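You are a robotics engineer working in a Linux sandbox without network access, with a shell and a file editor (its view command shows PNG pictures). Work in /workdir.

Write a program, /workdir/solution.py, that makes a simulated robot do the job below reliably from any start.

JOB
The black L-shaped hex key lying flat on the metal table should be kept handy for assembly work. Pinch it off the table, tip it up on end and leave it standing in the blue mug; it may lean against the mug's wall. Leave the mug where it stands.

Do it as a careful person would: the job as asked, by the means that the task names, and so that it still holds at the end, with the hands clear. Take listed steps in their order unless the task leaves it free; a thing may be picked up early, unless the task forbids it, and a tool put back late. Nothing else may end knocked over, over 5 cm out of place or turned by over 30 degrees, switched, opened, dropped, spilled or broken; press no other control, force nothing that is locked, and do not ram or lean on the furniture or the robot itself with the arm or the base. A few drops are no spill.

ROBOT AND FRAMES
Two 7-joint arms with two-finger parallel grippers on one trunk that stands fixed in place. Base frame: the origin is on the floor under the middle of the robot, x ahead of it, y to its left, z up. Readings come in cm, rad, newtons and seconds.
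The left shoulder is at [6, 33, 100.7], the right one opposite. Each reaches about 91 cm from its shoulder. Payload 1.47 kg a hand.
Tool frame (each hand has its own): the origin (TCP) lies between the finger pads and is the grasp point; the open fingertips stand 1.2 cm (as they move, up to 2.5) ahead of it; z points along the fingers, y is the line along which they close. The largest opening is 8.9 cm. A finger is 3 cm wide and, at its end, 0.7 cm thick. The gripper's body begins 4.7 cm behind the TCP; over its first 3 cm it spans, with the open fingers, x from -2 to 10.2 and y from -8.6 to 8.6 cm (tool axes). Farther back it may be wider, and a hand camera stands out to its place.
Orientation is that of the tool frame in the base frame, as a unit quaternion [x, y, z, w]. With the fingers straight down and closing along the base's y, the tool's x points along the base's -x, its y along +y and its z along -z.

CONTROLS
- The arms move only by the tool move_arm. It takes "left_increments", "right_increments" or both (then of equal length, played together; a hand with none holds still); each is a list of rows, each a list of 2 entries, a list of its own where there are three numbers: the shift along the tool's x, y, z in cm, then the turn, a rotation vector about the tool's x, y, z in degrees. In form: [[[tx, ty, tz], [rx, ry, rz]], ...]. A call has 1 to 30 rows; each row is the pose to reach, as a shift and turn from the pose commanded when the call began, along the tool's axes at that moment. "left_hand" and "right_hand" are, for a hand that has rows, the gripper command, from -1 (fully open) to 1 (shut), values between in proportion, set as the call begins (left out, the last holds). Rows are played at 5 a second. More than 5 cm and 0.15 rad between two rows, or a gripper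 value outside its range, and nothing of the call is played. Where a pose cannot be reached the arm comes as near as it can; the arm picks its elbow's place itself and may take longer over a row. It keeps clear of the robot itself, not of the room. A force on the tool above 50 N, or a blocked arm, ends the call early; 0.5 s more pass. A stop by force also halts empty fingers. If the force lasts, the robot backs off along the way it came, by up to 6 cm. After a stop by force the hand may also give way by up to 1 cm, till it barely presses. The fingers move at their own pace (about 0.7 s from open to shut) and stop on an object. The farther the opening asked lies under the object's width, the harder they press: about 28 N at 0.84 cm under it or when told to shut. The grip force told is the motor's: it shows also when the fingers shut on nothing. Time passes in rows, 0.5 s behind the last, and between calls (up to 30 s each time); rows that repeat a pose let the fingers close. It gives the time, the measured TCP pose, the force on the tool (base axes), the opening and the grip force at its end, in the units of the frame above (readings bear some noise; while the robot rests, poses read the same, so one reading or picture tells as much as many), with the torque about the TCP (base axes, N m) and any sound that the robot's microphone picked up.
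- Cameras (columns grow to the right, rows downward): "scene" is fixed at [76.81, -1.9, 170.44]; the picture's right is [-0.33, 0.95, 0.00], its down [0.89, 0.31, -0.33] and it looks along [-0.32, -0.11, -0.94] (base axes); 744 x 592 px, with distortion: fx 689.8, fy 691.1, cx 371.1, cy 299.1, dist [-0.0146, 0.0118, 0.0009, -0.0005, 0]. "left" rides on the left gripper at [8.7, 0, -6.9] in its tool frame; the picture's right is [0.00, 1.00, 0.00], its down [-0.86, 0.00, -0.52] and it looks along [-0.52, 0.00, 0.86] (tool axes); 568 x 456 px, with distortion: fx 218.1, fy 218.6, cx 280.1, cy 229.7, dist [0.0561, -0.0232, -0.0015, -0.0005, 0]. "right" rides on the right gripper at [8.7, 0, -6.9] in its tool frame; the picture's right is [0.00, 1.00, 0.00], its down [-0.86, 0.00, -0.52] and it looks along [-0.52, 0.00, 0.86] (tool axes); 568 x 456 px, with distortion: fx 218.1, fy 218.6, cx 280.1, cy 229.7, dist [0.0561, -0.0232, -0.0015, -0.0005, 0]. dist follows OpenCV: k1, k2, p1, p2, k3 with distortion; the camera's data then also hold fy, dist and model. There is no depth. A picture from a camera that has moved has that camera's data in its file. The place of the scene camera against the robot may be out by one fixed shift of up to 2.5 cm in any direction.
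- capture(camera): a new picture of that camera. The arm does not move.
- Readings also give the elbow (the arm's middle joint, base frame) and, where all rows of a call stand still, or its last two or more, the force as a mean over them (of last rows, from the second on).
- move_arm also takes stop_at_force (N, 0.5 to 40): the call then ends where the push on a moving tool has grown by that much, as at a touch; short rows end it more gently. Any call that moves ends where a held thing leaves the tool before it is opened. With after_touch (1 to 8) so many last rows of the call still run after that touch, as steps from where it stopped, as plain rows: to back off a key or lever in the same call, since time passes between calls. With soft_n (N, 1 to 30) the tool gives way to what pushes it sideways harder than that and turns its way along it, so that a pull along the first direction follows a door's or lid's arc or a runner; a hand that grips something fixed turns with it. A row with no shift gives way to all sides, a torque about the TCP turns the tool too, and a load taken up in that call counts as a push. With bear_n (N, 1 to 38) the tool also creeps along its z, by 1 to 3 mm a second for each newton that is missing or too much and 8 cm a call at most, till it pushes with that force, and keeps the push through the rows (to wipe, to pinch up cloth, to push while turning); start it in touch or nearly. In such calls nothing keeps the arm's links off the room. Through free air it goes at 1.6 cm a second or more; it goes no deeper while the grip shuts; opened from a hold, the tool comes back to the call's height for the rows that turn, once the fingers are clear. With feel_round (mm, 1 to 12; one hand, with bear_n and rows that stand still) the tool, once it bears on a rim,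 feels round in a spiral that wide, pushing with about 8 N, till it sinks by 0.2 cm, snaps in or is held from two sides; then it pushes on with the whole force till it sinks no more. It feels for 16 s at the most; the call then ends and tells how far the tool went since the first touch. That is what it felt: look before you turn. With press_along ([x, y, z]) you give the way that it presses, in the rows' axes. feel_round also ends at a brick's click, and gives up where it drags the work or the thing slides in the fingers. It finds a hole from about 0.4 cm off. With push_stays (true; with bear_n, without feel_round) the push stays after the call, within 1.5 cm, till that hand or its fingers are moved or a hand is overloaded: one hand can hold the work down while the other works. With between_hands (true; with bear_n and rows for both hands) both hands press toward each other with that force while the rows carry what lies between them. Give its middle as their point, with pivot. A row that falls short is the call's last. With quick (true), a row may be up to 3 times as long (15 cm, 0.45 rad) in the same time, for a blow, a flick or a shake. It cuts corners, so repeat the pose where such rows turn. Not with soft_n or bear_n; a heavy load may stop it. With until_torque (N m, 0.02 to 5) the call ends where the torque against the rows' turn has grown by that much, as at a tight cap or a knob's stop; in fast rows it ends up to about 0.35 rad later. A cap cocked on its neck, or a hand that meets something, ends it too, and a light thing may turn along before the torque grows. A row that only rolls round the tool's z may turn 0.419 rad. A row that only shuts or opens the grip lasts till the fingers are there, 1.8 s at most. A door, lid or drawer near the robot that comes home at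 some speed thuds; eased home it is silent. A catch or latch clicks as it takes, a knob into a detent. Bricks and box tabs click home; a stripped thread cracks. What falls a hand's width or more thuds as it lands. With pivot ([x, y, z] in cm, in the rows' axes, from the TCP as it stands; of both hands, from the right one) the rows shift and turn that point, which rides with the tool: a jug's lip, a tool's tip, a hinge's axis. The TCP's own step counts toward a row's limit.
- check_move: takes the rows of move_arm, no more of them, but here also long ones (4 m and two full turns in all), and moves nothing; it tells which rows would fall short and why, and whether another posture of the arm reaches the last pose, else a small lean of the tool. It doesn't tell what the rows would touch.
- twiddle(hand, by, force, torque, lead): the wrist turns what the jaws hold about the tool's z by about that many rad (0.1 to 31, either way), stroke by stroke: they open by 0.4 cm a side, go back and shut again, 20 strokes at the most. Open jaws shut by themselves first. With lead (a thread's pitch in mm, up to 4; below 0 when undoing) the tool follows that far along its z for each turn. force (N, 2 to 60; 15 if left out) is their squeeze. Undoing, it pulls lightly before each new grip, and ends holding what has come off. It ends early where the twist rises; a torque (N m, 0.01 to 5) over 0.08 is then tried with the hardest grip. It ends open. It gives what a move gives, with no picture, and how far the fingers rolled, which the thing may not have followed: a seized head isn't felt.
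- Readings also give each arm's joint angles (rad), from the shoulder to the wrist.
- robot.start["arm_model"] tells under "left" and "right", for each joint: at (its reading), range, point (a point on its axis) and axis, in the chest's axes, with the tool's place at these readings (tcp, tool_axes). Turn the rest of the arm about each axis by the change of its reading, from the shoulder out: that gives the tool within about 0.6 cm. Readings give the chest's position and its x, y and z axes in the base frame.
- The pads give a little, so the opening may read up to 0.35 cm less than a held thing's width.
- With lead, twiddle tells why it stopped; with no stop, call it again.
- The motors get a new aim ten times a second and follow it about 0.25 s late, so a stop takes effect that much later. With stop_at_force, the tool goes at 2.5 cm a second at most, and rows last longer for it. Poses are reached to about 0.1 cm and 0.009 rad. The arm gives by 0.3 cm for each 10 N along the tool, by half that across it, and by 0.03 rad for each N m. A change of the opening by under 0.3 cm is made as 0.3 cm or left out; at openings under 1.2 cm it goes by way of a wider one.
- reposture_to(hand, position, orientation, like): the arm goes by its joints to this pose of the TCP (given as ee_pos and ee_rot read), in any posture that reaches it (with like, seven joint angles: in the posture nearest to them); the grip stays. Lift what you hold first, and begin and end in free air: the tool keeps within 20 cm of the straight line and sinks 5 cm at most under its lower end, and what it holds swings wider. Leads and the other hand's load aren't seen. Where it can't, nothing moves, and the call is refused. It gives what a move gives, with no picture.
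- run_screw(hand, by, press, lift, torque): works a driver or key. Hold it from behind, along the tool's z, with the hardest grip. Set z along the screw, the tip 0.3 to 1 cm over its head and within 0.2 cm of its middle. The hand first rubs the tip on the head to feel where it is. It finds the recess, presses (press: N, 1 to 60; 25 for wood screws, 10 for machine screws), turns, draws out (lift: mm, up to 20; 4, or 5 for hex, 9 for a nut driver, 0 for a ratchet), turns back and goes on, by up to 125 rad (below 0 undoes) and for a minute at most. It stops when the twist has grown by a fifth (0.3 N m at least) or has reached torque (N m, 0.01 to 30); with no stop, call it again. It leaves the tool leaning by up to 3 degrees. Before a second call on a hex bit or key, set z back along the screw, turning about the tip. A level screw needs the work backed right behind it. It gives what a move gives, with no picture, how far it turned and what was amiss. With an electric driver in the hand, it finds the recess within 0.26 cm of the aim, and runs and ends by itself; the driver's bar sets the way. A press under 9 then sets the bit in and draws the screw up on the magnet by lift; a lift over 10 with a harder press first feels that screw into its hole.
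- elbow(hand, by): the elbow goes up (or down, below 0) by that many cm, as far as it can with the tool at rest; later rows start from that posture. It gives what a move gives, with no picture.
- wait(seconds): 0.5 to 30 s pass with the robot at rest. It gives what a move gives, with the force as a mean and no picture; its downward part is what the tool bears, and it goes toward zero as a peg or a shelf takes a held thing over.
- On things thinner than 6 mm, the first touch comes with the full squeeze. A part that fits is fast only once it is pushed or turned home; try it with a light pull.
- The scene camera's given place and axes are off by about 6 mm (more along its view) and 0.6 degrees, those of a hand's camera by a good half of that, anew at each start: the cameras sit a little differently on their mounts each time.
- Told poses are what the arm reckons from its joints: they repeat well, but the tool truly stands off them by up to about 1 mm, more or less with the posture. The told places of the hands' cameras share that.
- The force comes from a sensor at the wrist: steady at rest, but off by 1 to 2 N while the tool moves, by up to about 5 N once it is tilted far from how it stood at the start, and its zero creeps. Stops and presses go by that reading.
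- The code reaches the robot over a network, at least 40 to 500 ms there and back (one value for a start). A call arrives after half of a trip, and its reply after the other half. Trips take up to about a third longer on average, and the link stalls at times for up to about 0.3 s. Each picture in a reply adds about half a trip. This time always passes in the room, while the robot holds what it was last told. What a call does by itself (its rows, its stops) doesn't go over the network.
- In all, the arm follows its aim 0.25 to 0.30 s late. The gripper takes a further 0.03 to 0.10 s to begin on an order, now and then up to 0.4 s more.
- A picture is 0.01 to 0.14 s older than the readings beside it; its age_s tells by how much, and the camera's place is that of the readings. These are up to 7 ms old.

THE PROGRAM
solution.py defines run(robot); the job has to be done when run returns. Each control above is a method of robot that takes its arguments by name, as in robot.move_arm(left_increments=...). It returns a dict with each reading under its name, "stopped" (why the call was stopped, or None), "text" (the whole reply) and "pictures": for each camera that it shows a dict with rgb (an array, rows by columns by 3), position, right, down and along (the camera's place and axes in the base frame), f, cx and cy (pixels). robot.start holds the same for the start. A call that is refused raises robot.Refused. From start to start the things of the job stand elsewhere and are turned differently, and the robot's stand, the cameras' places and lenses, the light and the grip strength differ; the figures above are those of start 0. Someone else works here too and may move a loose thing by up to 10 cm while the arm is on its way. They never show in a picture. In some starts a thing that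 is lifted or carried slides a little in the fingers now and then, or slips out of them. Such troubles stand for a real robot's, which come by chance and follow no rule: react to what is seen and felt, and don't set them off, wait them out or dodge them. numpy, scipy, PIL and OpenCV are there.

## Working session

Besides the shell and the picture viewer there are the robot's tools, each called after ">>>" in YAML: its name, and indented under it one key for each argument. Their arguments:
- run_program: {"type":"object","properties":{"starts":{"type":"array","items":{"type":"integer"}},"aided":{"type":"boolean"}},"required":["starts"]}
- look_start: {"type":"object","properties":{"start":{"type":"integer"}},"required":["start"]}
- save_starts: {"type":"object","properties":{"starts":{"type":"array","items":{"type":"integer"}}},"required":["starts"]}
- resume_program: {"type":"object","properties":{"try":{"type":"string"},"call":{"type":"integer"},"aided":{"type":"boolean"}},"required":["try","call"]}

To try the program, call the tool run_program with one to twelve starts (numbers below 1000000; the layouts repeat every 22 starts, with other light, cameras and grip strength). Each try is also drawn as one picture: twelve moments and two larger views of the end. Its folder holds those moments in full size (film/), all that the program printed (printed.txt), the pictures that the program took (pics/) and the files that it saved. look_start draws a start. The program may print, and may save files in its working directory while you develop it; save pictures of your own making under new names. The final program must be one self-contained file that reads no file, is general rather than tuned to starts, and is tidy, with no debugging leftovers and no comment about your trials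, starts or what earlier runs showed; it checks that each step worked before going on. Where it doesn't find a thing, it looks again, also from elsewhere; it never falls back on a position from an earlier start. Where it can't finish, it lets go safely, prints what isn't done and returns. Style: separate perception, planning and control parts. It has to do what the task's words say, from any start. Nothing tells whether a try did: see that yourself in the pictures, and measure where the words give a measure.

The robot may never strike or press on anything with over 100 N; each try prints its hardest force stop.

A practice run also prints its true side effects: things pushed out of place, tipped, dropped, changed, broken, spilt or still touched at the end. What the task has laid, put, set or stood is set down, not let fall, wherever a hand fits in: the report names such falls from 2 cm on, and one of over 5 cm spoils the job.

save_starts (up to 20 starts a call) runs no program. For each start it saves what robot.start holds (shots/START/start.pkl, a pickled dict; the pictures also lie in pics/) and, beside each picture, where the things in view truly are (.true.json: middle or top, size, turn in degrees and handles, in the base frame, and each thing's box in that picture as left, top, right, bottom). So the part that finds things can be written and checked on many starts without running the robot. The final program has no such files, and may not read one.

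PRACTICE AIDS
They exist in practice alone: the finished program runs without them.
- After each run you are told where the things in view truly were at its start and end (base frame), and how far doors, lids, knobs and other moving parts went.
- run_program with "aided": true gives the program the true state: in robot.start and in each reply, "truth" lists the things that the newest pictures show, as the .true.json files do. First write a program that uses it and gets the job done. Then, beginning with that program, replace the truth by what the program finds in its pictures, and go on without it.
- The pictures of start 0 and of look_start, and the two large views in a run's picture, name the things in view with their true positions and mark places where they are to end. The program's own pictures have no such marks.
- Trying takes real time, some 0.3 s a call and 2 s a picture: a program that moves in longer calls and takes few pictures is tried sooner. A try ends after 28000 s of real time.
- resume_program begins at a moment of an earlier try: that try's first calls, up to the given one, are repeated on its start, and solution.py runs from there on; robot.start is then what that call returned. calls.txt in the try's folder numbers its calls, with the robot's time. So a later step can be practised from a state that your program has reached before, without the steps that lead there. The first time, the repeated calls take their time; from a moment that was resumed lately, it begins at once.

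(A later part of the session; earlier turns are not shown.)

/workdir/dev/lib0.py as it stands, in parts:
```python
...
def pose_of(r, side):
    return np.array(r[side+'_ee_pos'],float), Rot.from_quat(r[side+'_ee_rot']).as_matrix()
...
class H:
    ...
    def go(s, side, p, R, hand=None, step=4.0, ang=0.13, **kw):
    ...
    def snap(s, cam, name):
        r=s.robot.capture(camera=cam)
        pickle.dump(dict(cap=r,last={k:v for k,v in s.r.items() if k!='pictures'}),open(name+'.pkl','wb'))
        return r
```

```bash
cd /workdir/dev && cat > lib1.py <<'E'
DOWN0=np.diag([1.,-1.,-1.])
def unit(a): return np.array([np.cos(a),np.sin(a),0.])
def orient(lean, twist):
    return Rot.from_rotvec([lean[1],-lean[0],0]).as_matrix()@Rot.from_rotvec([0,0,twist]).as_matrix()@DOWN0
def split(R, near):
    z=R[:,2]; h=np.hypot(z[0],z[1]); lean=z[:2]/max(h,1e-9)*np.arctan2(h,-z[2])
    x=Rot.from_rotvec([-lean[1],lean[0],0]).apply(R[:,0]); t=np.arctan2(x[1],x[0])
    return lean, near+(t-near+np.pi)%(2*np.pi)-np.pi
def sweep(h, side, p, lean, twist, tw0, hand=None, step=4., ang=0.13, check=False, **kw):
    p0,R0=pose_of(h.r,side); l0,t0=split(R0,tw0)
    n=max(1,int(np.ceil(max(np.linalg.norm(p-p0)/step,(np.linalg.norm(lean-l0)+abs(twist-t0))/ang))))
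    poses=[(p0+(p-p0)*k/n, orient(l0+(lean-l0)*k/n,t0+(twist-t0)*k/n)) for k in range(1,n+1)]
    m=int(np.ceil(n/20))
    for part in np.array_split(np.arange(n),m):
        p0,R0=pose_of(h.r,side)
        rows=[[(R0.T@(poses[k][0]-p0)).tolist(),np.degrees(Rot.from_matrix(R0.T@poses[k][1]).as_rotvec()).tolist()] for k in part]
        if check: print(h.robot.check_move(**{side+'_increments':rows}))
        a={side+'_increments':rows}
        if hand is not None: a[side+'_hand']=hand
        h.r=h.robot.move_arm(**a,**kw)
    q,Q=pose_of(h.r,side)
    print('sweep',side,np.round(p,2),'->',q,'ang err %.2f'%np.degrees(np.linalg.norm(Rot.from_matrix(Q.T@orient(lean,twist)).as_rotvec())),'stop',h.r['stopped'],'w',h.r[side+'_grip_width'],'F',h.r[side+'_wrist_force'],'q',h.r[side+'_joint angles'],'elbow',h.r[side+'_elbow'])
def tkey(r):
    return [t for t in r['truth'] if 'key' in t['name']][0]
def tmug(r):
    return [t for t in r['truth'] if t['name']=='mug' and 'top' in t][0]
def show(r):
    for t in r['truth']:
        if 'key' in t['name']: print('   KEY',{k:v for k,v in t.items() if k not in('name','box')})
E
cat > e2.py <<'E'
def run(robot):
    h=H(robot); side='left'; s=robot.start
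    k=tkey(s); mug=np.array(tmug(s)['top'])
    psi=np.radians(k['yaw']); d=unit(psi); n=unit(psi+np.pi/2)
    tip=np.array(k['centre'])-4.75*d-1.5*n
    th=np.radians(35); g=1.4
    corner=np.array([-1.55,0,2.55])
    lean=th*d[:2]; R=orient(lean,psi)
    grip=tip+g*d; grip[2]=85.0
    h.go('right',[30,-45,112],pose_of(s,'right')[1])
    q=s[side+'_joint angles']; az=np.arctan2(s[side+'_ee_pos'][1]-33,s[side+'_ee_pos'][0]-6)
    tw0=az+q[6]
    print('tw0',tw0)
    sweep(h,side,grip-R@corner+[0,0,14],lean,psi,tw0,hand=0.5,check=True)
    show(h.snap(side,'far'))
    sweep(h,side,grip-R@corner+[0,0,3],lean,psi,psi)
    show(h.snap(side,'near'))
    sweep(h,side,grip-R@corner+[0,0,0.7],lean,psi,psi)
    sweep(h,side,grip-R@corner+[0,0,-0.4],lean,psi,psi,step=0.1,stop_at_force=2)
    p,_=pose_of(h.r,side)
    sweep(h,side,p+[0,0,0.05],lean,psi,psi)
    show(h.snap(side,'at'))
    h.grip(side,1.0)
    show(h.snap(side,'shut'))
    sweep(h,side,p+[0,0,3],lean,psi,psi,step=0.7)
    show(h.snap(side,'lift'))
    sweep(h,side,p+[0,0,20],lean,psi,psi)
    chi=np.arctan2(mug[1]-33,mug[0]-6); t2=np.radians(42); phi=np.pi/2-th-t2
    lean2=t2*unit(chi)[:2]; tw=chi-np.pi; R2=orient(lean2,tw)
    dk=R2@np.array([np.cos(th),0,np.sin(th)])
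    print('key dir',dk)
    foot=mug+unit(chi)*0.5
    G=foot-dk*(9.5-g)
    sweep(h,side,np.array([58,-10,108.]),lean2,tw,psi,check=True)
    show(h.snap(side,'turned'))
    sweep(h,side,G-R2@corner+[0,0,11],lean2,tw,tw,check=True)
    show(h.snap(side,'above'))
    h.snap('scene','above_s')
    sweep(h,side,G-R2@corner+[0,0,2],lean2,tw,tw,step=1,stop_at_force=3)
    sweep(h,side,G-R2@corner+[0,0,-1],lean2,tw,tw,step=0.1,stop_at_force=1.5)
    show(h.snap(side,'in'))
    h.snap('scene','in_s')
    h.grip(side,0.62)
    show(h.snap(side,'open'))
    p,_=pose_of(h.r,side)
    sweep(h,side,p-R2[:,2]*4,lean2,tw,tw,step=0.8)
    sweep(h,side,p-R2[:,2]*12,lean2,tw,tw)
    show(h.snap(side,'out'))
    show(h.snap('scene','out_s'))
E
cat lib0.py lib1.py e2.py > ../solution.py
```

```text
(no output)
```

>>> run_program:
  starts: [0]
  aided: true

```text
start 0: the program ran to its end; ended at 43 s after 37 calls; force stops 0; side effects: none; picture: runs/004_start0/film.png
truly, at the start (base frame, cm): large hex key middle [71.3, 0.8, 85.3], turned -32.0 degrees; mug top [61.6, -28.6, 85.7], turned 76.0 degrees; mug middle [62.0, -26.9, 89.7], turned 76.0 degrees
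truly, at the end (base frame, cm): large hex key middle [62.1, -30.3, 90.3], turned 156.0 degrees; mug top [61.6, -28.6, 85.7], turned 76.0 degrees; mug middle [62.0, -26.9, 89.7], turned 76.0 degrees; front pull cord middle [83.7, -42.6, 86.1]; lid pull block middle [88.5, -41.2, 86.8], turned -90.0 degrees; rear pull cord middle [90.4, -41.0, 86.2]; batter tub middle [95.8, -16.4, 89.5], turned -90.0 degrees
truly, parts that move: control cabinet door turns from 0 (shut) to 115 (open) degrees: 0 at the start, 0 to 0 on the way, 0 at the end
', 'centre': [62.0, -26.9, 89.7], 'size': [11.6, 7.8, 9.5], 'yaw': 76.0, 'tilt': 0, 'foot_top_z': [85.0, 94.5], 'handles': [[63.3, -21.7, 90.5]]}, {'name': 'round flask', 'centre': [86.8, 8.0, 91.8], 'size': [6.6, 6.6, 12.8], 'yaw': -90.0, 'tilt': 0, 'foot_top_z': [85.4, 98.2]}, {'name': 'small bin', 'centre': [88.8, 8.0, 87.8], 'size': [8.2, 15.0, 5.6], 'yaw': -91.0, 'tilt': 0, 'foot_top_z': [85.0, 90.6]}, {'name': 'batter tub', 'centre': [95.8, -16.4, 89.5], 'size': [11.3, 29.0, 9.0], 'yaw': -90.0, 'tilt': 0, 'foot_top_z': [85.0, 94.0]}], 'pictures': {}}
sweep left [ 61.24 -28.2  105.45] -> [ 61.22 -28.23 105.39] ang err 0.21 stop None w 0.71 F [-0.2, -0.1, -0.5] q [0.518, 0.937, 0.71, 0.855, -0.745, 0.785, -2.861] elbow [26.9, 17.11, 114.8]
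   KEY {'centre': [61.3, -30.5, 101.4], 'size': [9.5, 3.6, 0.6], 'yaw': 134.0, 'tilt': 77, 'foot_top_z': [96.7, 106.1], 'handles': [[62.6, -29.7, 102.4]]}
sweep left [ 61.24 -28.2   96.45] -> [ 61.26 -28.19  96.42] ang err 0.21 stop None w 0.71 F [0.3, -0.1, 0.1] q [0.478, 0.972, 0.644, 1.045, -0.813, 0.574, -2.754] elbow [28.1, 17.99, 113.71]
sweep left [ 61.24 -28.2   93.45] -> [ 61.28 -28.25  94.27] ang err 0.21 stop stopped in row 9 (left hand): the force on the tool changed by as much as was asked; the commanded pose now lies on the row's line, as far along as the tool got w 0.71 F [0.3, -0.2, 0.3] q [0.482, 0.993, 0.621, 1.066, -0.833, 0.532, -2.731] elbow [28.38, 17.8, 113.11]
   KEY {'centre': [61.5, -30.5, 90.3], 'size': [9.5, 3.6, 0.6], 'yaw': 133.0, 'tilt': 77, 'foot_top_z': [85.6, 95.0], 'handles': [[62.7, -29.7, 91.3]]}
grip 0.62 w 1.67 gf 0.0 F [0.4, -0.3, 0.0] [61.29, -28.25, 94.28]
   KEY {'centre': [62.1, -30.3, 90.3], 'size': [9.5, 3.6, 0.6], 'yaw': 156.0, 'tilt': 74, 'foot_top_z': [85.4, 95.1], 'handles': [[63.5, -29.5, 91.0]]}
sweep left [ 59.5  -26.26  97.25] -> [ 59.46 -26.23  97.23] ang err 0.21 stop None w 1.67 F [0.1, -0.1, 0.1] q [0.407, 0.85, 0.648, 1.246, -0.826, 0.511, -2.691] elbow [27.5, 20.28, 116.92]
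sweep left [ 55.91 -22.29 103.2 ] -> [ 55.95 -22.21 103.18] ang err 0.28 stop None w 1.67 F [0.2, 0.1, 0.3] q [0.246, 0.607, 0.752, 1.501, -0.75, 0.503, -2.688] elbow [24.41, 24.7, 122.59]
   KEY {'centre': [62.1, -30.3, 90.3], 'size': [9.5, 3.6, 0.6], 'yaw': 156.0, 'tilt': 74, 'foot_top_z': [85.4, 95.1], 'handles': [[63.5, -29.5, 91.0]]}
   KEY {'centre': [62.1, -30.3, 90.3], 'size': [9.5, 3.6, 0.6], 'yaw': 156.0, 'tilt': 74, 'foot_top_z': [85.4, 95.1], 'handles': [[63.5, -29.5, 91.0]]}
```

```bash
cd /workdir/runs/004_start0; cut -c1-230 printed.txt | head -24; python3 - <<'E'
import pickle,cv2,numpy as np
g=lambda n,c: pickle.load(open(n+'.pkl','rb'))['cap']['pictures'][c]['rgb'][:,:,::-1]
L=[g(n,'left') for n in 'far near at lift turned above in open out'.split()]
cv2.imwrite('/tmp/a.png',np.vstack([np.hstack(L[i:i+3]) for i in (0,3,6)]))
E
```

```text
go right [ 30 -45 112] -> [ 29.94 -45.01 111.98] ang err 0.16 stop None w 8.87 gf 0.1 F [-0.3, 0.4, 0.2] q [1.063, -1.189, -0.621, 2.112, -0.651, 2.037, -2.674] pics []
tw0 -3.1520289051680503
{'stopped': None, 'text': 'every row is in reach', 'every row is in reach': '', 'truth': [{'name': 'large hex key', 'centre': [71.3, 0.8, 85.3], 'size': [9.5, 3.6, 0.6], 'yaw': -32.0, 'tilt': 0, 'foot_top_z': [85.0, 85.6], 'handle
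{'stopped': None, 'text': 'every row is in reach', 'every row is in reach': '', 'truth': [{'name': 'large hex key', 'centre': [71.3, 0.8, 85.3], 'size': [9.5, 3.6, 0.6], 'yaw': -32.0, 'tilt': 0, 'foot_top_z': [85.0, 85.6], 'handle
sweep left [ 67.5    1.41 101.98] -> [ 67.5    1.38 102.01] ang err 0.13 stop None w 2.18 F [0.1, 0.1, 0.1] q [0.496, 0.344, -0.031, 1.695, 0.131, 0.499, -0.185] elbow [19.1, 26.09, 126.49]
   KEY {'centre': [71.3, 0.8, 85.3], 'size': [9.5, 3.6, 0.6], 'yaw': -32.0, 'tilt': 0, 'foot_top_z': [85.0, 85.6], 'handles': [[69.7, 0.1, 85.3]]}
sweep left [67.5   1.41 90.98] -> [67.5   1.44 90.96] ang err 0.18 stop None w 2.18 F [0.1, 0.0, 0.1] q [0.461, 0.483, 0.019, 1.822, 0.176, 0.232, -0.244] elbow [22.3, 24.81, 124.18]
   KEY {'centre': [71.3, 0.8, 85.3], 'size': [9.5, 3.6, 0.6], 'yaw': -32.0, 'tilt': 0, 'foot_top_z': [85.0, 85.6], 'handles': [[69.7, 0.1, 85.3]]}
sweep left [67.5   1.41 88.68] -> [67.5   1.37 88.67] ang err 0.38 stop None w 2.18 F [-0.1, 0.2, -0.3] q [0.456, 0.524, 0.031, 1.838, 0.18, 0.169, -0.253] elbow [23.22, 24.39, 123.39]
sweep left [67.5   1.41 87.58] -> [67.6   1.4  87.84] ang err 0.18 stop stopped in row 11 (left hand): the force on the tool changed by as much as was asked; the commanded pose now lies on the row's line, as far along as the tool 
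sweep left [67.6   1.4  87.89] -> [67.51  1.36 87.85] ang err 0.13 stop None w 2.21 F [0.3, 0.2, 0.4] q [0.445, 0.539, 0.042, 1.834, 0.185, 0.162, -0.258] elbow [23.6, 24.4, 123.09]
   KEY {'centre': [71.3, 0.8, 85.3], 'size': [9.5, 3.6, 0.6], 'yaw': -32.0, 'tilt': 0, 'foot_top_z': [85.0, 85.6], 'handles': [[69.7, 0.1, 85.3]]}
grip 1.0 w 0.71 gf 27.5 F [0.3, -0.2, 0.1] [67.5, 1.36, 87.84]
   KEY {'centre': [71.3, 0.8, 85.3], 'size': [9.5, 3.6, 0.6], 'yaw': -31.0, 'tilt': 0, 'foot_top_z': [85.0, 85.6], 'handles': [[69.7, 0.1, 85.3]]}
sweep left [67.6   1.4  90.84] -> [67.61  1.4  90.89] ang err 0.13 stop None w 0.71 F [0.4, -0.2, -0.2] q [0.454, 0.489, 0.026, 1.817, 0.173, 0.232, -0.243] elbow [22.51, 24.81, 124.08]
   KEY {'centre': [71.4, 0.9, 88.3], 'size': [9.5, 3.6, 0.6], 'yaw': -31.0, 'tilt': 0, 'foot_top_z': [88.0, 88.7], 'handles': [[69.9, 0.1, 88.4]]}
sweep left [ 67.6    1.4  107.84] -> [ 67.67   1.38 107.84] ang err 0.52 stop None w 0.71 F [0.0, 0.2, -0.2] q [0.482, 0.314, -0.021, 1.567, 0.098, 0.656, -0.145] elbow [18.49, 26.59, 126.9]
key dir [-0.1507238   0.16698896 -0.97437006]
{'stopped': None, 'text': 'every row is in reach', 'every row is in reach': '', 'truth': [{'name': 'large hex key', 'centre': [71.4, 0.9, 105.3], 'size': [9.5, 3.6, 0.6], 'yaw': -31.0, 'tilt': 1, 'foot_top_z': [104.9, 105.6], 'han
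{'stopped': None, 'text': 'every row is in reach', 'every row is in reach': '', 'truth': [{'name': 'large hex key', 'centre': [64.6, -8.0, 105.5], 'size': [9.5, 3.6, 0.6], 'yaw': -108.0, 'tilt': 51, 'foot_top_z': [102.0, 109.1], '
sweep left [ 58. -10. 108.] -> [ 58.02  -9.98 108.02] ang err 0.18 stop None w 0.71 F [0.2, -0.3, -0.1] q [-0.243, 0.356, 1.019, 1.78, -0.386, 0.454, -3.061] elbow [19.49, 31.69, 127.2]
   KEY {'centre': [58.2, -12.3, 104.1], 'size': [9.5, 3.6, 0.6], 'yaw': 135.0, 'tilt': 78, 'foot_top_z': [99.4, 108.8], 'handles': [[59.4, -11.4, 105.0]]}
{'stopped': None, 'text': 'every row is in reach', 'every row is in reach': '', 'truth': [{'name': 'large hex key', 'centre': [58.2, -12.3, 104.1], 'size': [9.5, 3.6, 0.6], 'yaw': 135.0, 'tilt': 78, 'foot_top_z': [99.3, 108.8], 'h
sweep left [ 61.24 -28.2  105.45] -> [ 61.22 -28.23 105.39] ang err 0.21 stop None w 0.71 F [-0.2, -0.1, -0.5] q [0.518, 0.937, 0.71, 0.855, -0.745, 0.785, -2.861] elbow [26.9, 17.11, 114.8]
```

View /tmp/a.png

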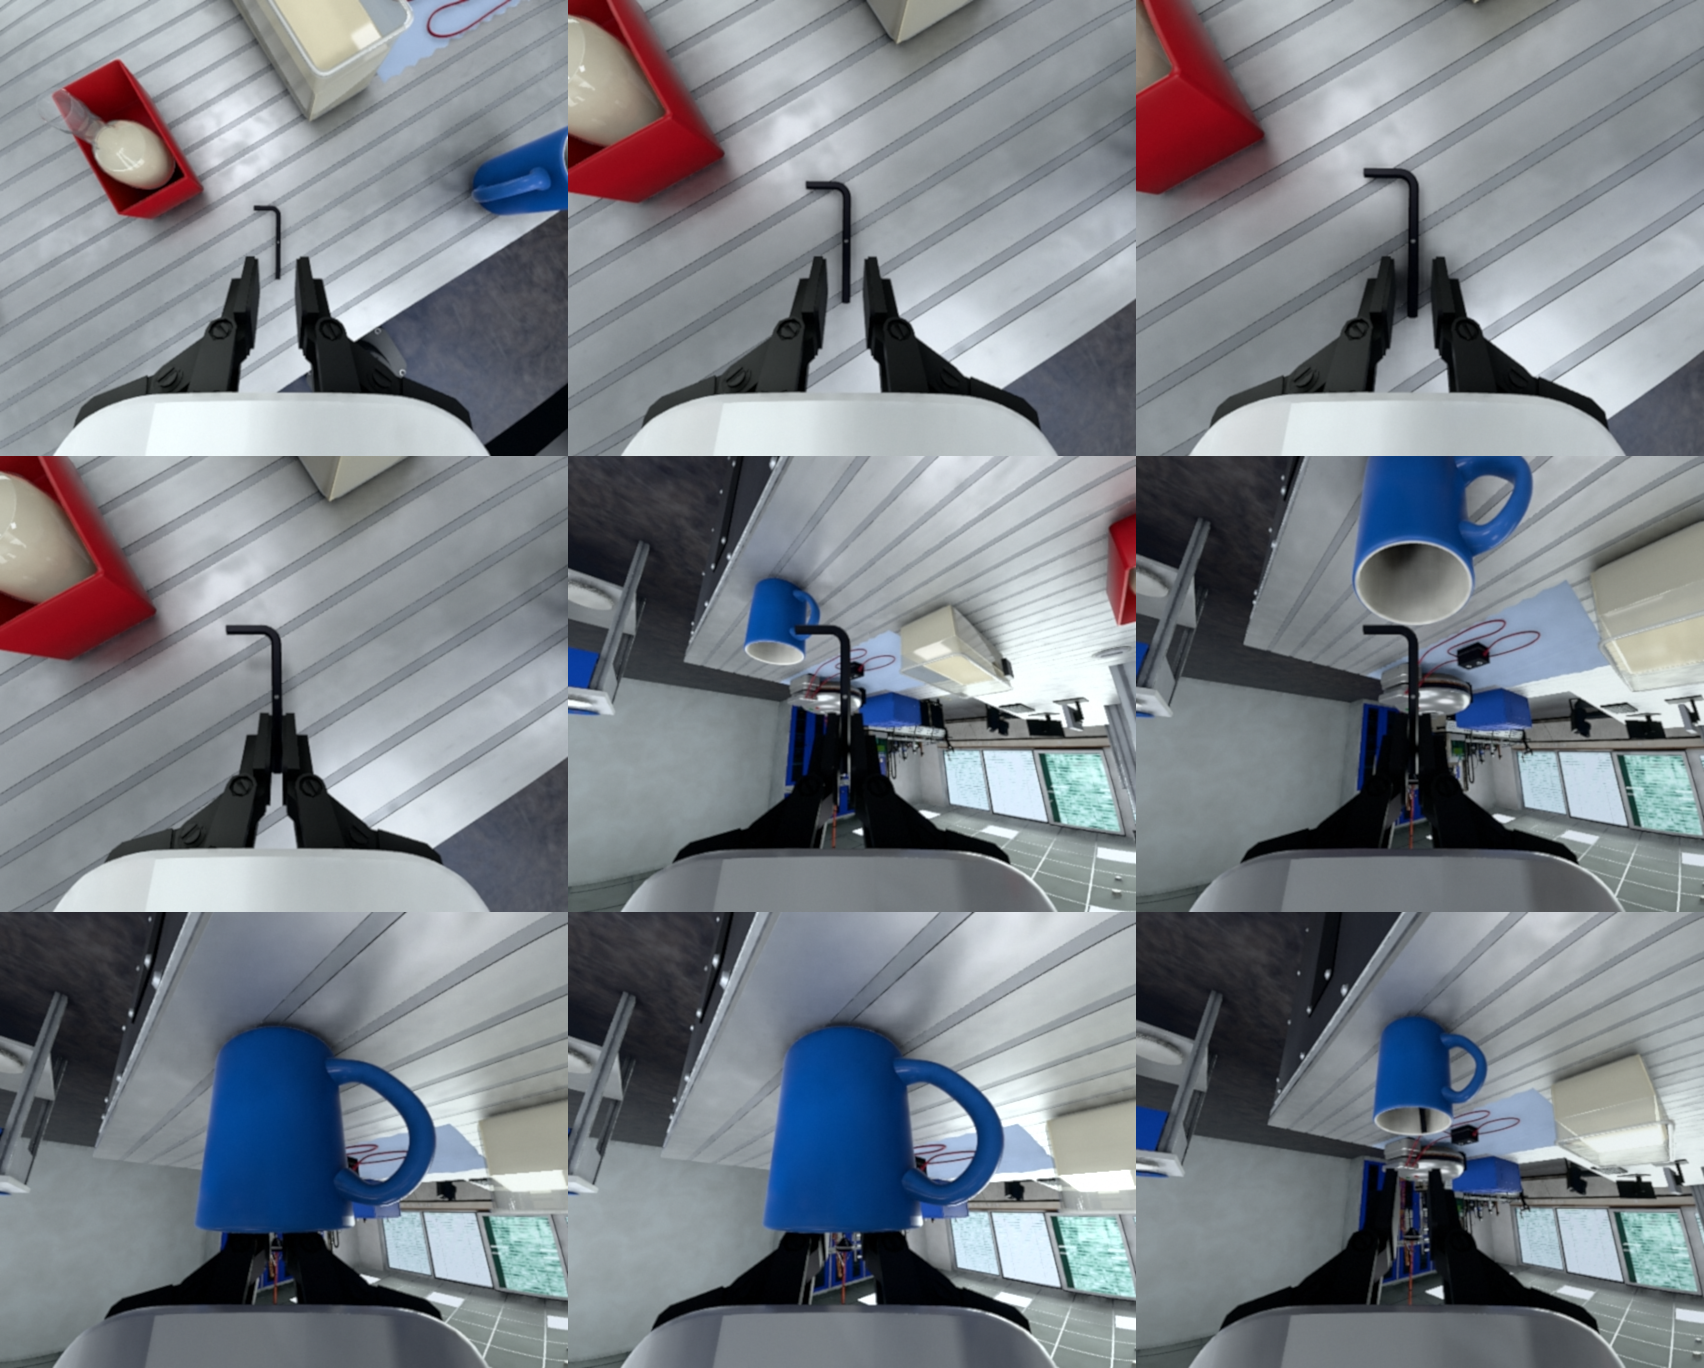

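View /workdir/runs/004_start0/film.png

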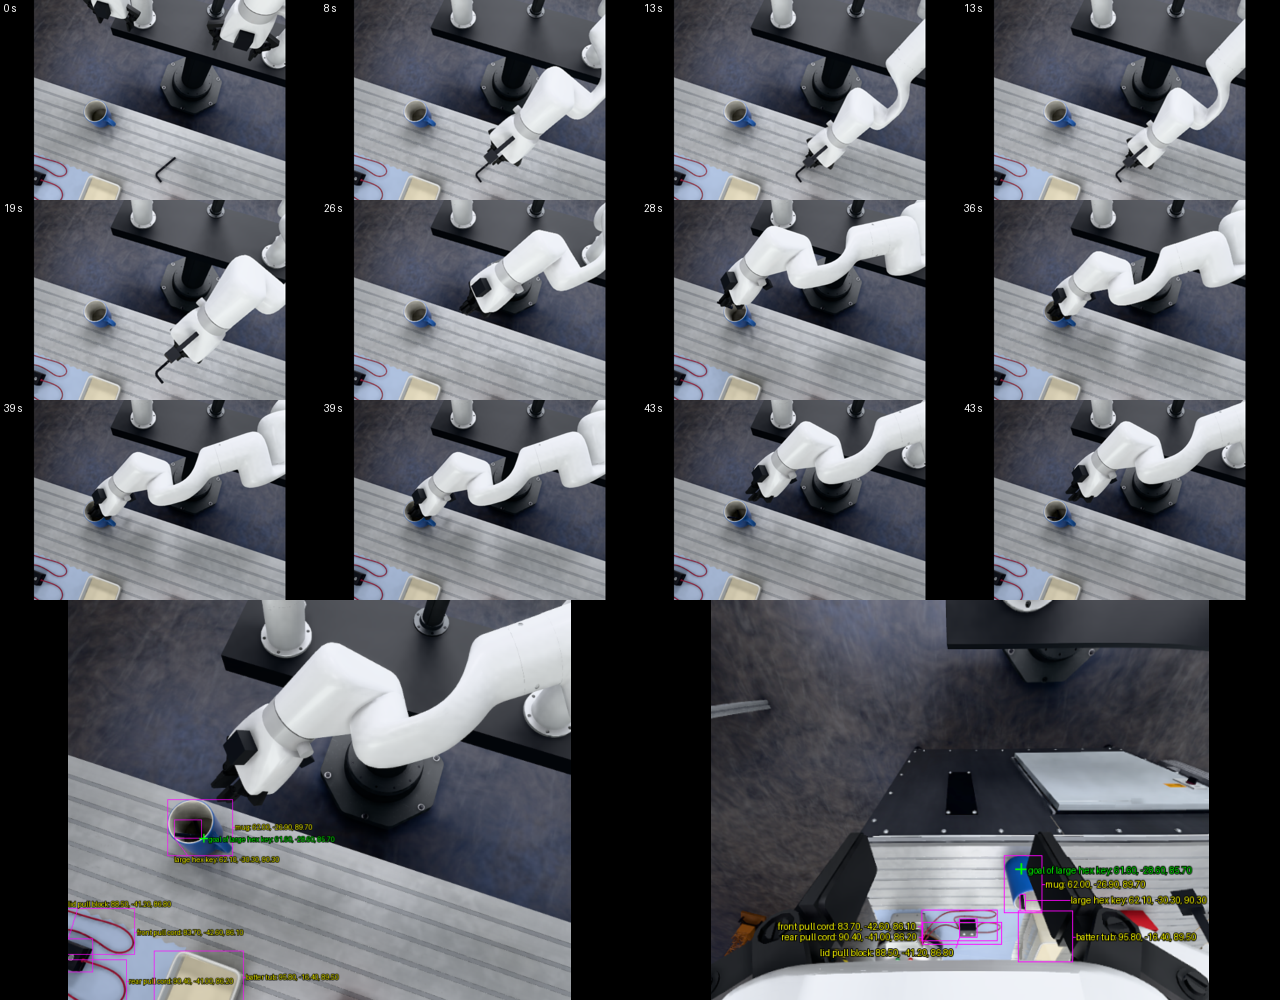

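```bash
cd /workdir/runs/004_start0; python3 - <<'E'
import pickle,cv2,numpy as np,json
from scipy.spatial.transform import Rotation as Rot
def rect(c,cx,cy,z,half,res,yaw=0):
    g=np.arange(-half,half,res); U,V=np.meshgrid(g,g)
    a=np.radians(yaw)
    P=np.stack([cx-V*np.cos(a)+U*np.sin(a),cy-V*np.sin(a)-U*np.cos(a),np.full_like(U,z)],-1)-c['position']
    x=P@c['right']/(P@c['along']); y=P@c['down']/(P@c['along']); k1,k2,p1,p2,k3=c['dist']; r2=x*x+y*y; f=1+k1*r2+k2*r2*r2
    xd=x*f+2*p1*x*y+p2*(r2+2*x*x); yd=y*f+p1*(r2+2*y*y)+2*p2*x*y
    im=cv2.remap(c['rgb'],(xd*c['f']+c['cx']).astype('f4'),(yd*c['fy']+c['cy']).astype('f4'),cv2.INTER_CUBIC)[:,:,::-1].copy()
    for t in range(int(-half),int(half)+1):
        p=int((t+half)/res); cv2.line(im,(p,0),(p,6),(0,255,255)); cv2.line(im,(0,p),(6,p),(0,255,255))
    m=int(half/res); cv2.drawMarker(im,(m,m),(0,0,255),0,8)
    return im
g=lambda n,c: pickle.load(open(n+'.pkl','rb'))['cap']['pictures'][c]
S=lambda i: pickle.load(open(f'/workdir/shots/{i}/start.pkl','rb'))['pictures']['scene']
L=[rect(g('at','left'),71.3,0.8,85.3,6,0.03,-32),rect(g('far','left'),71.3,0.8,85.3,6,0.03,-32),rect(g('above','left'),61.6,-28.6,94.5,6,0.03,-48),rect(g('out','left'),61.6,-28.6,94.5,6,0.03,-48),
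 rect(S(18),63.7,10.3,94.5,6,0.03),rect(S(10),73.1,-19.7,94.5,6,0.03),rect(S(10),63.3,27,85.3,6,0.03,134),rect(g('out_s','scene'),61.6,-28.6,94.5,6,0.03)]
cv2.imwrite('/tmp/a.png',np.vstack([np.hstack(L[:4]),np.hstack(L[4:])]))
E
```

```text
(no output)
```

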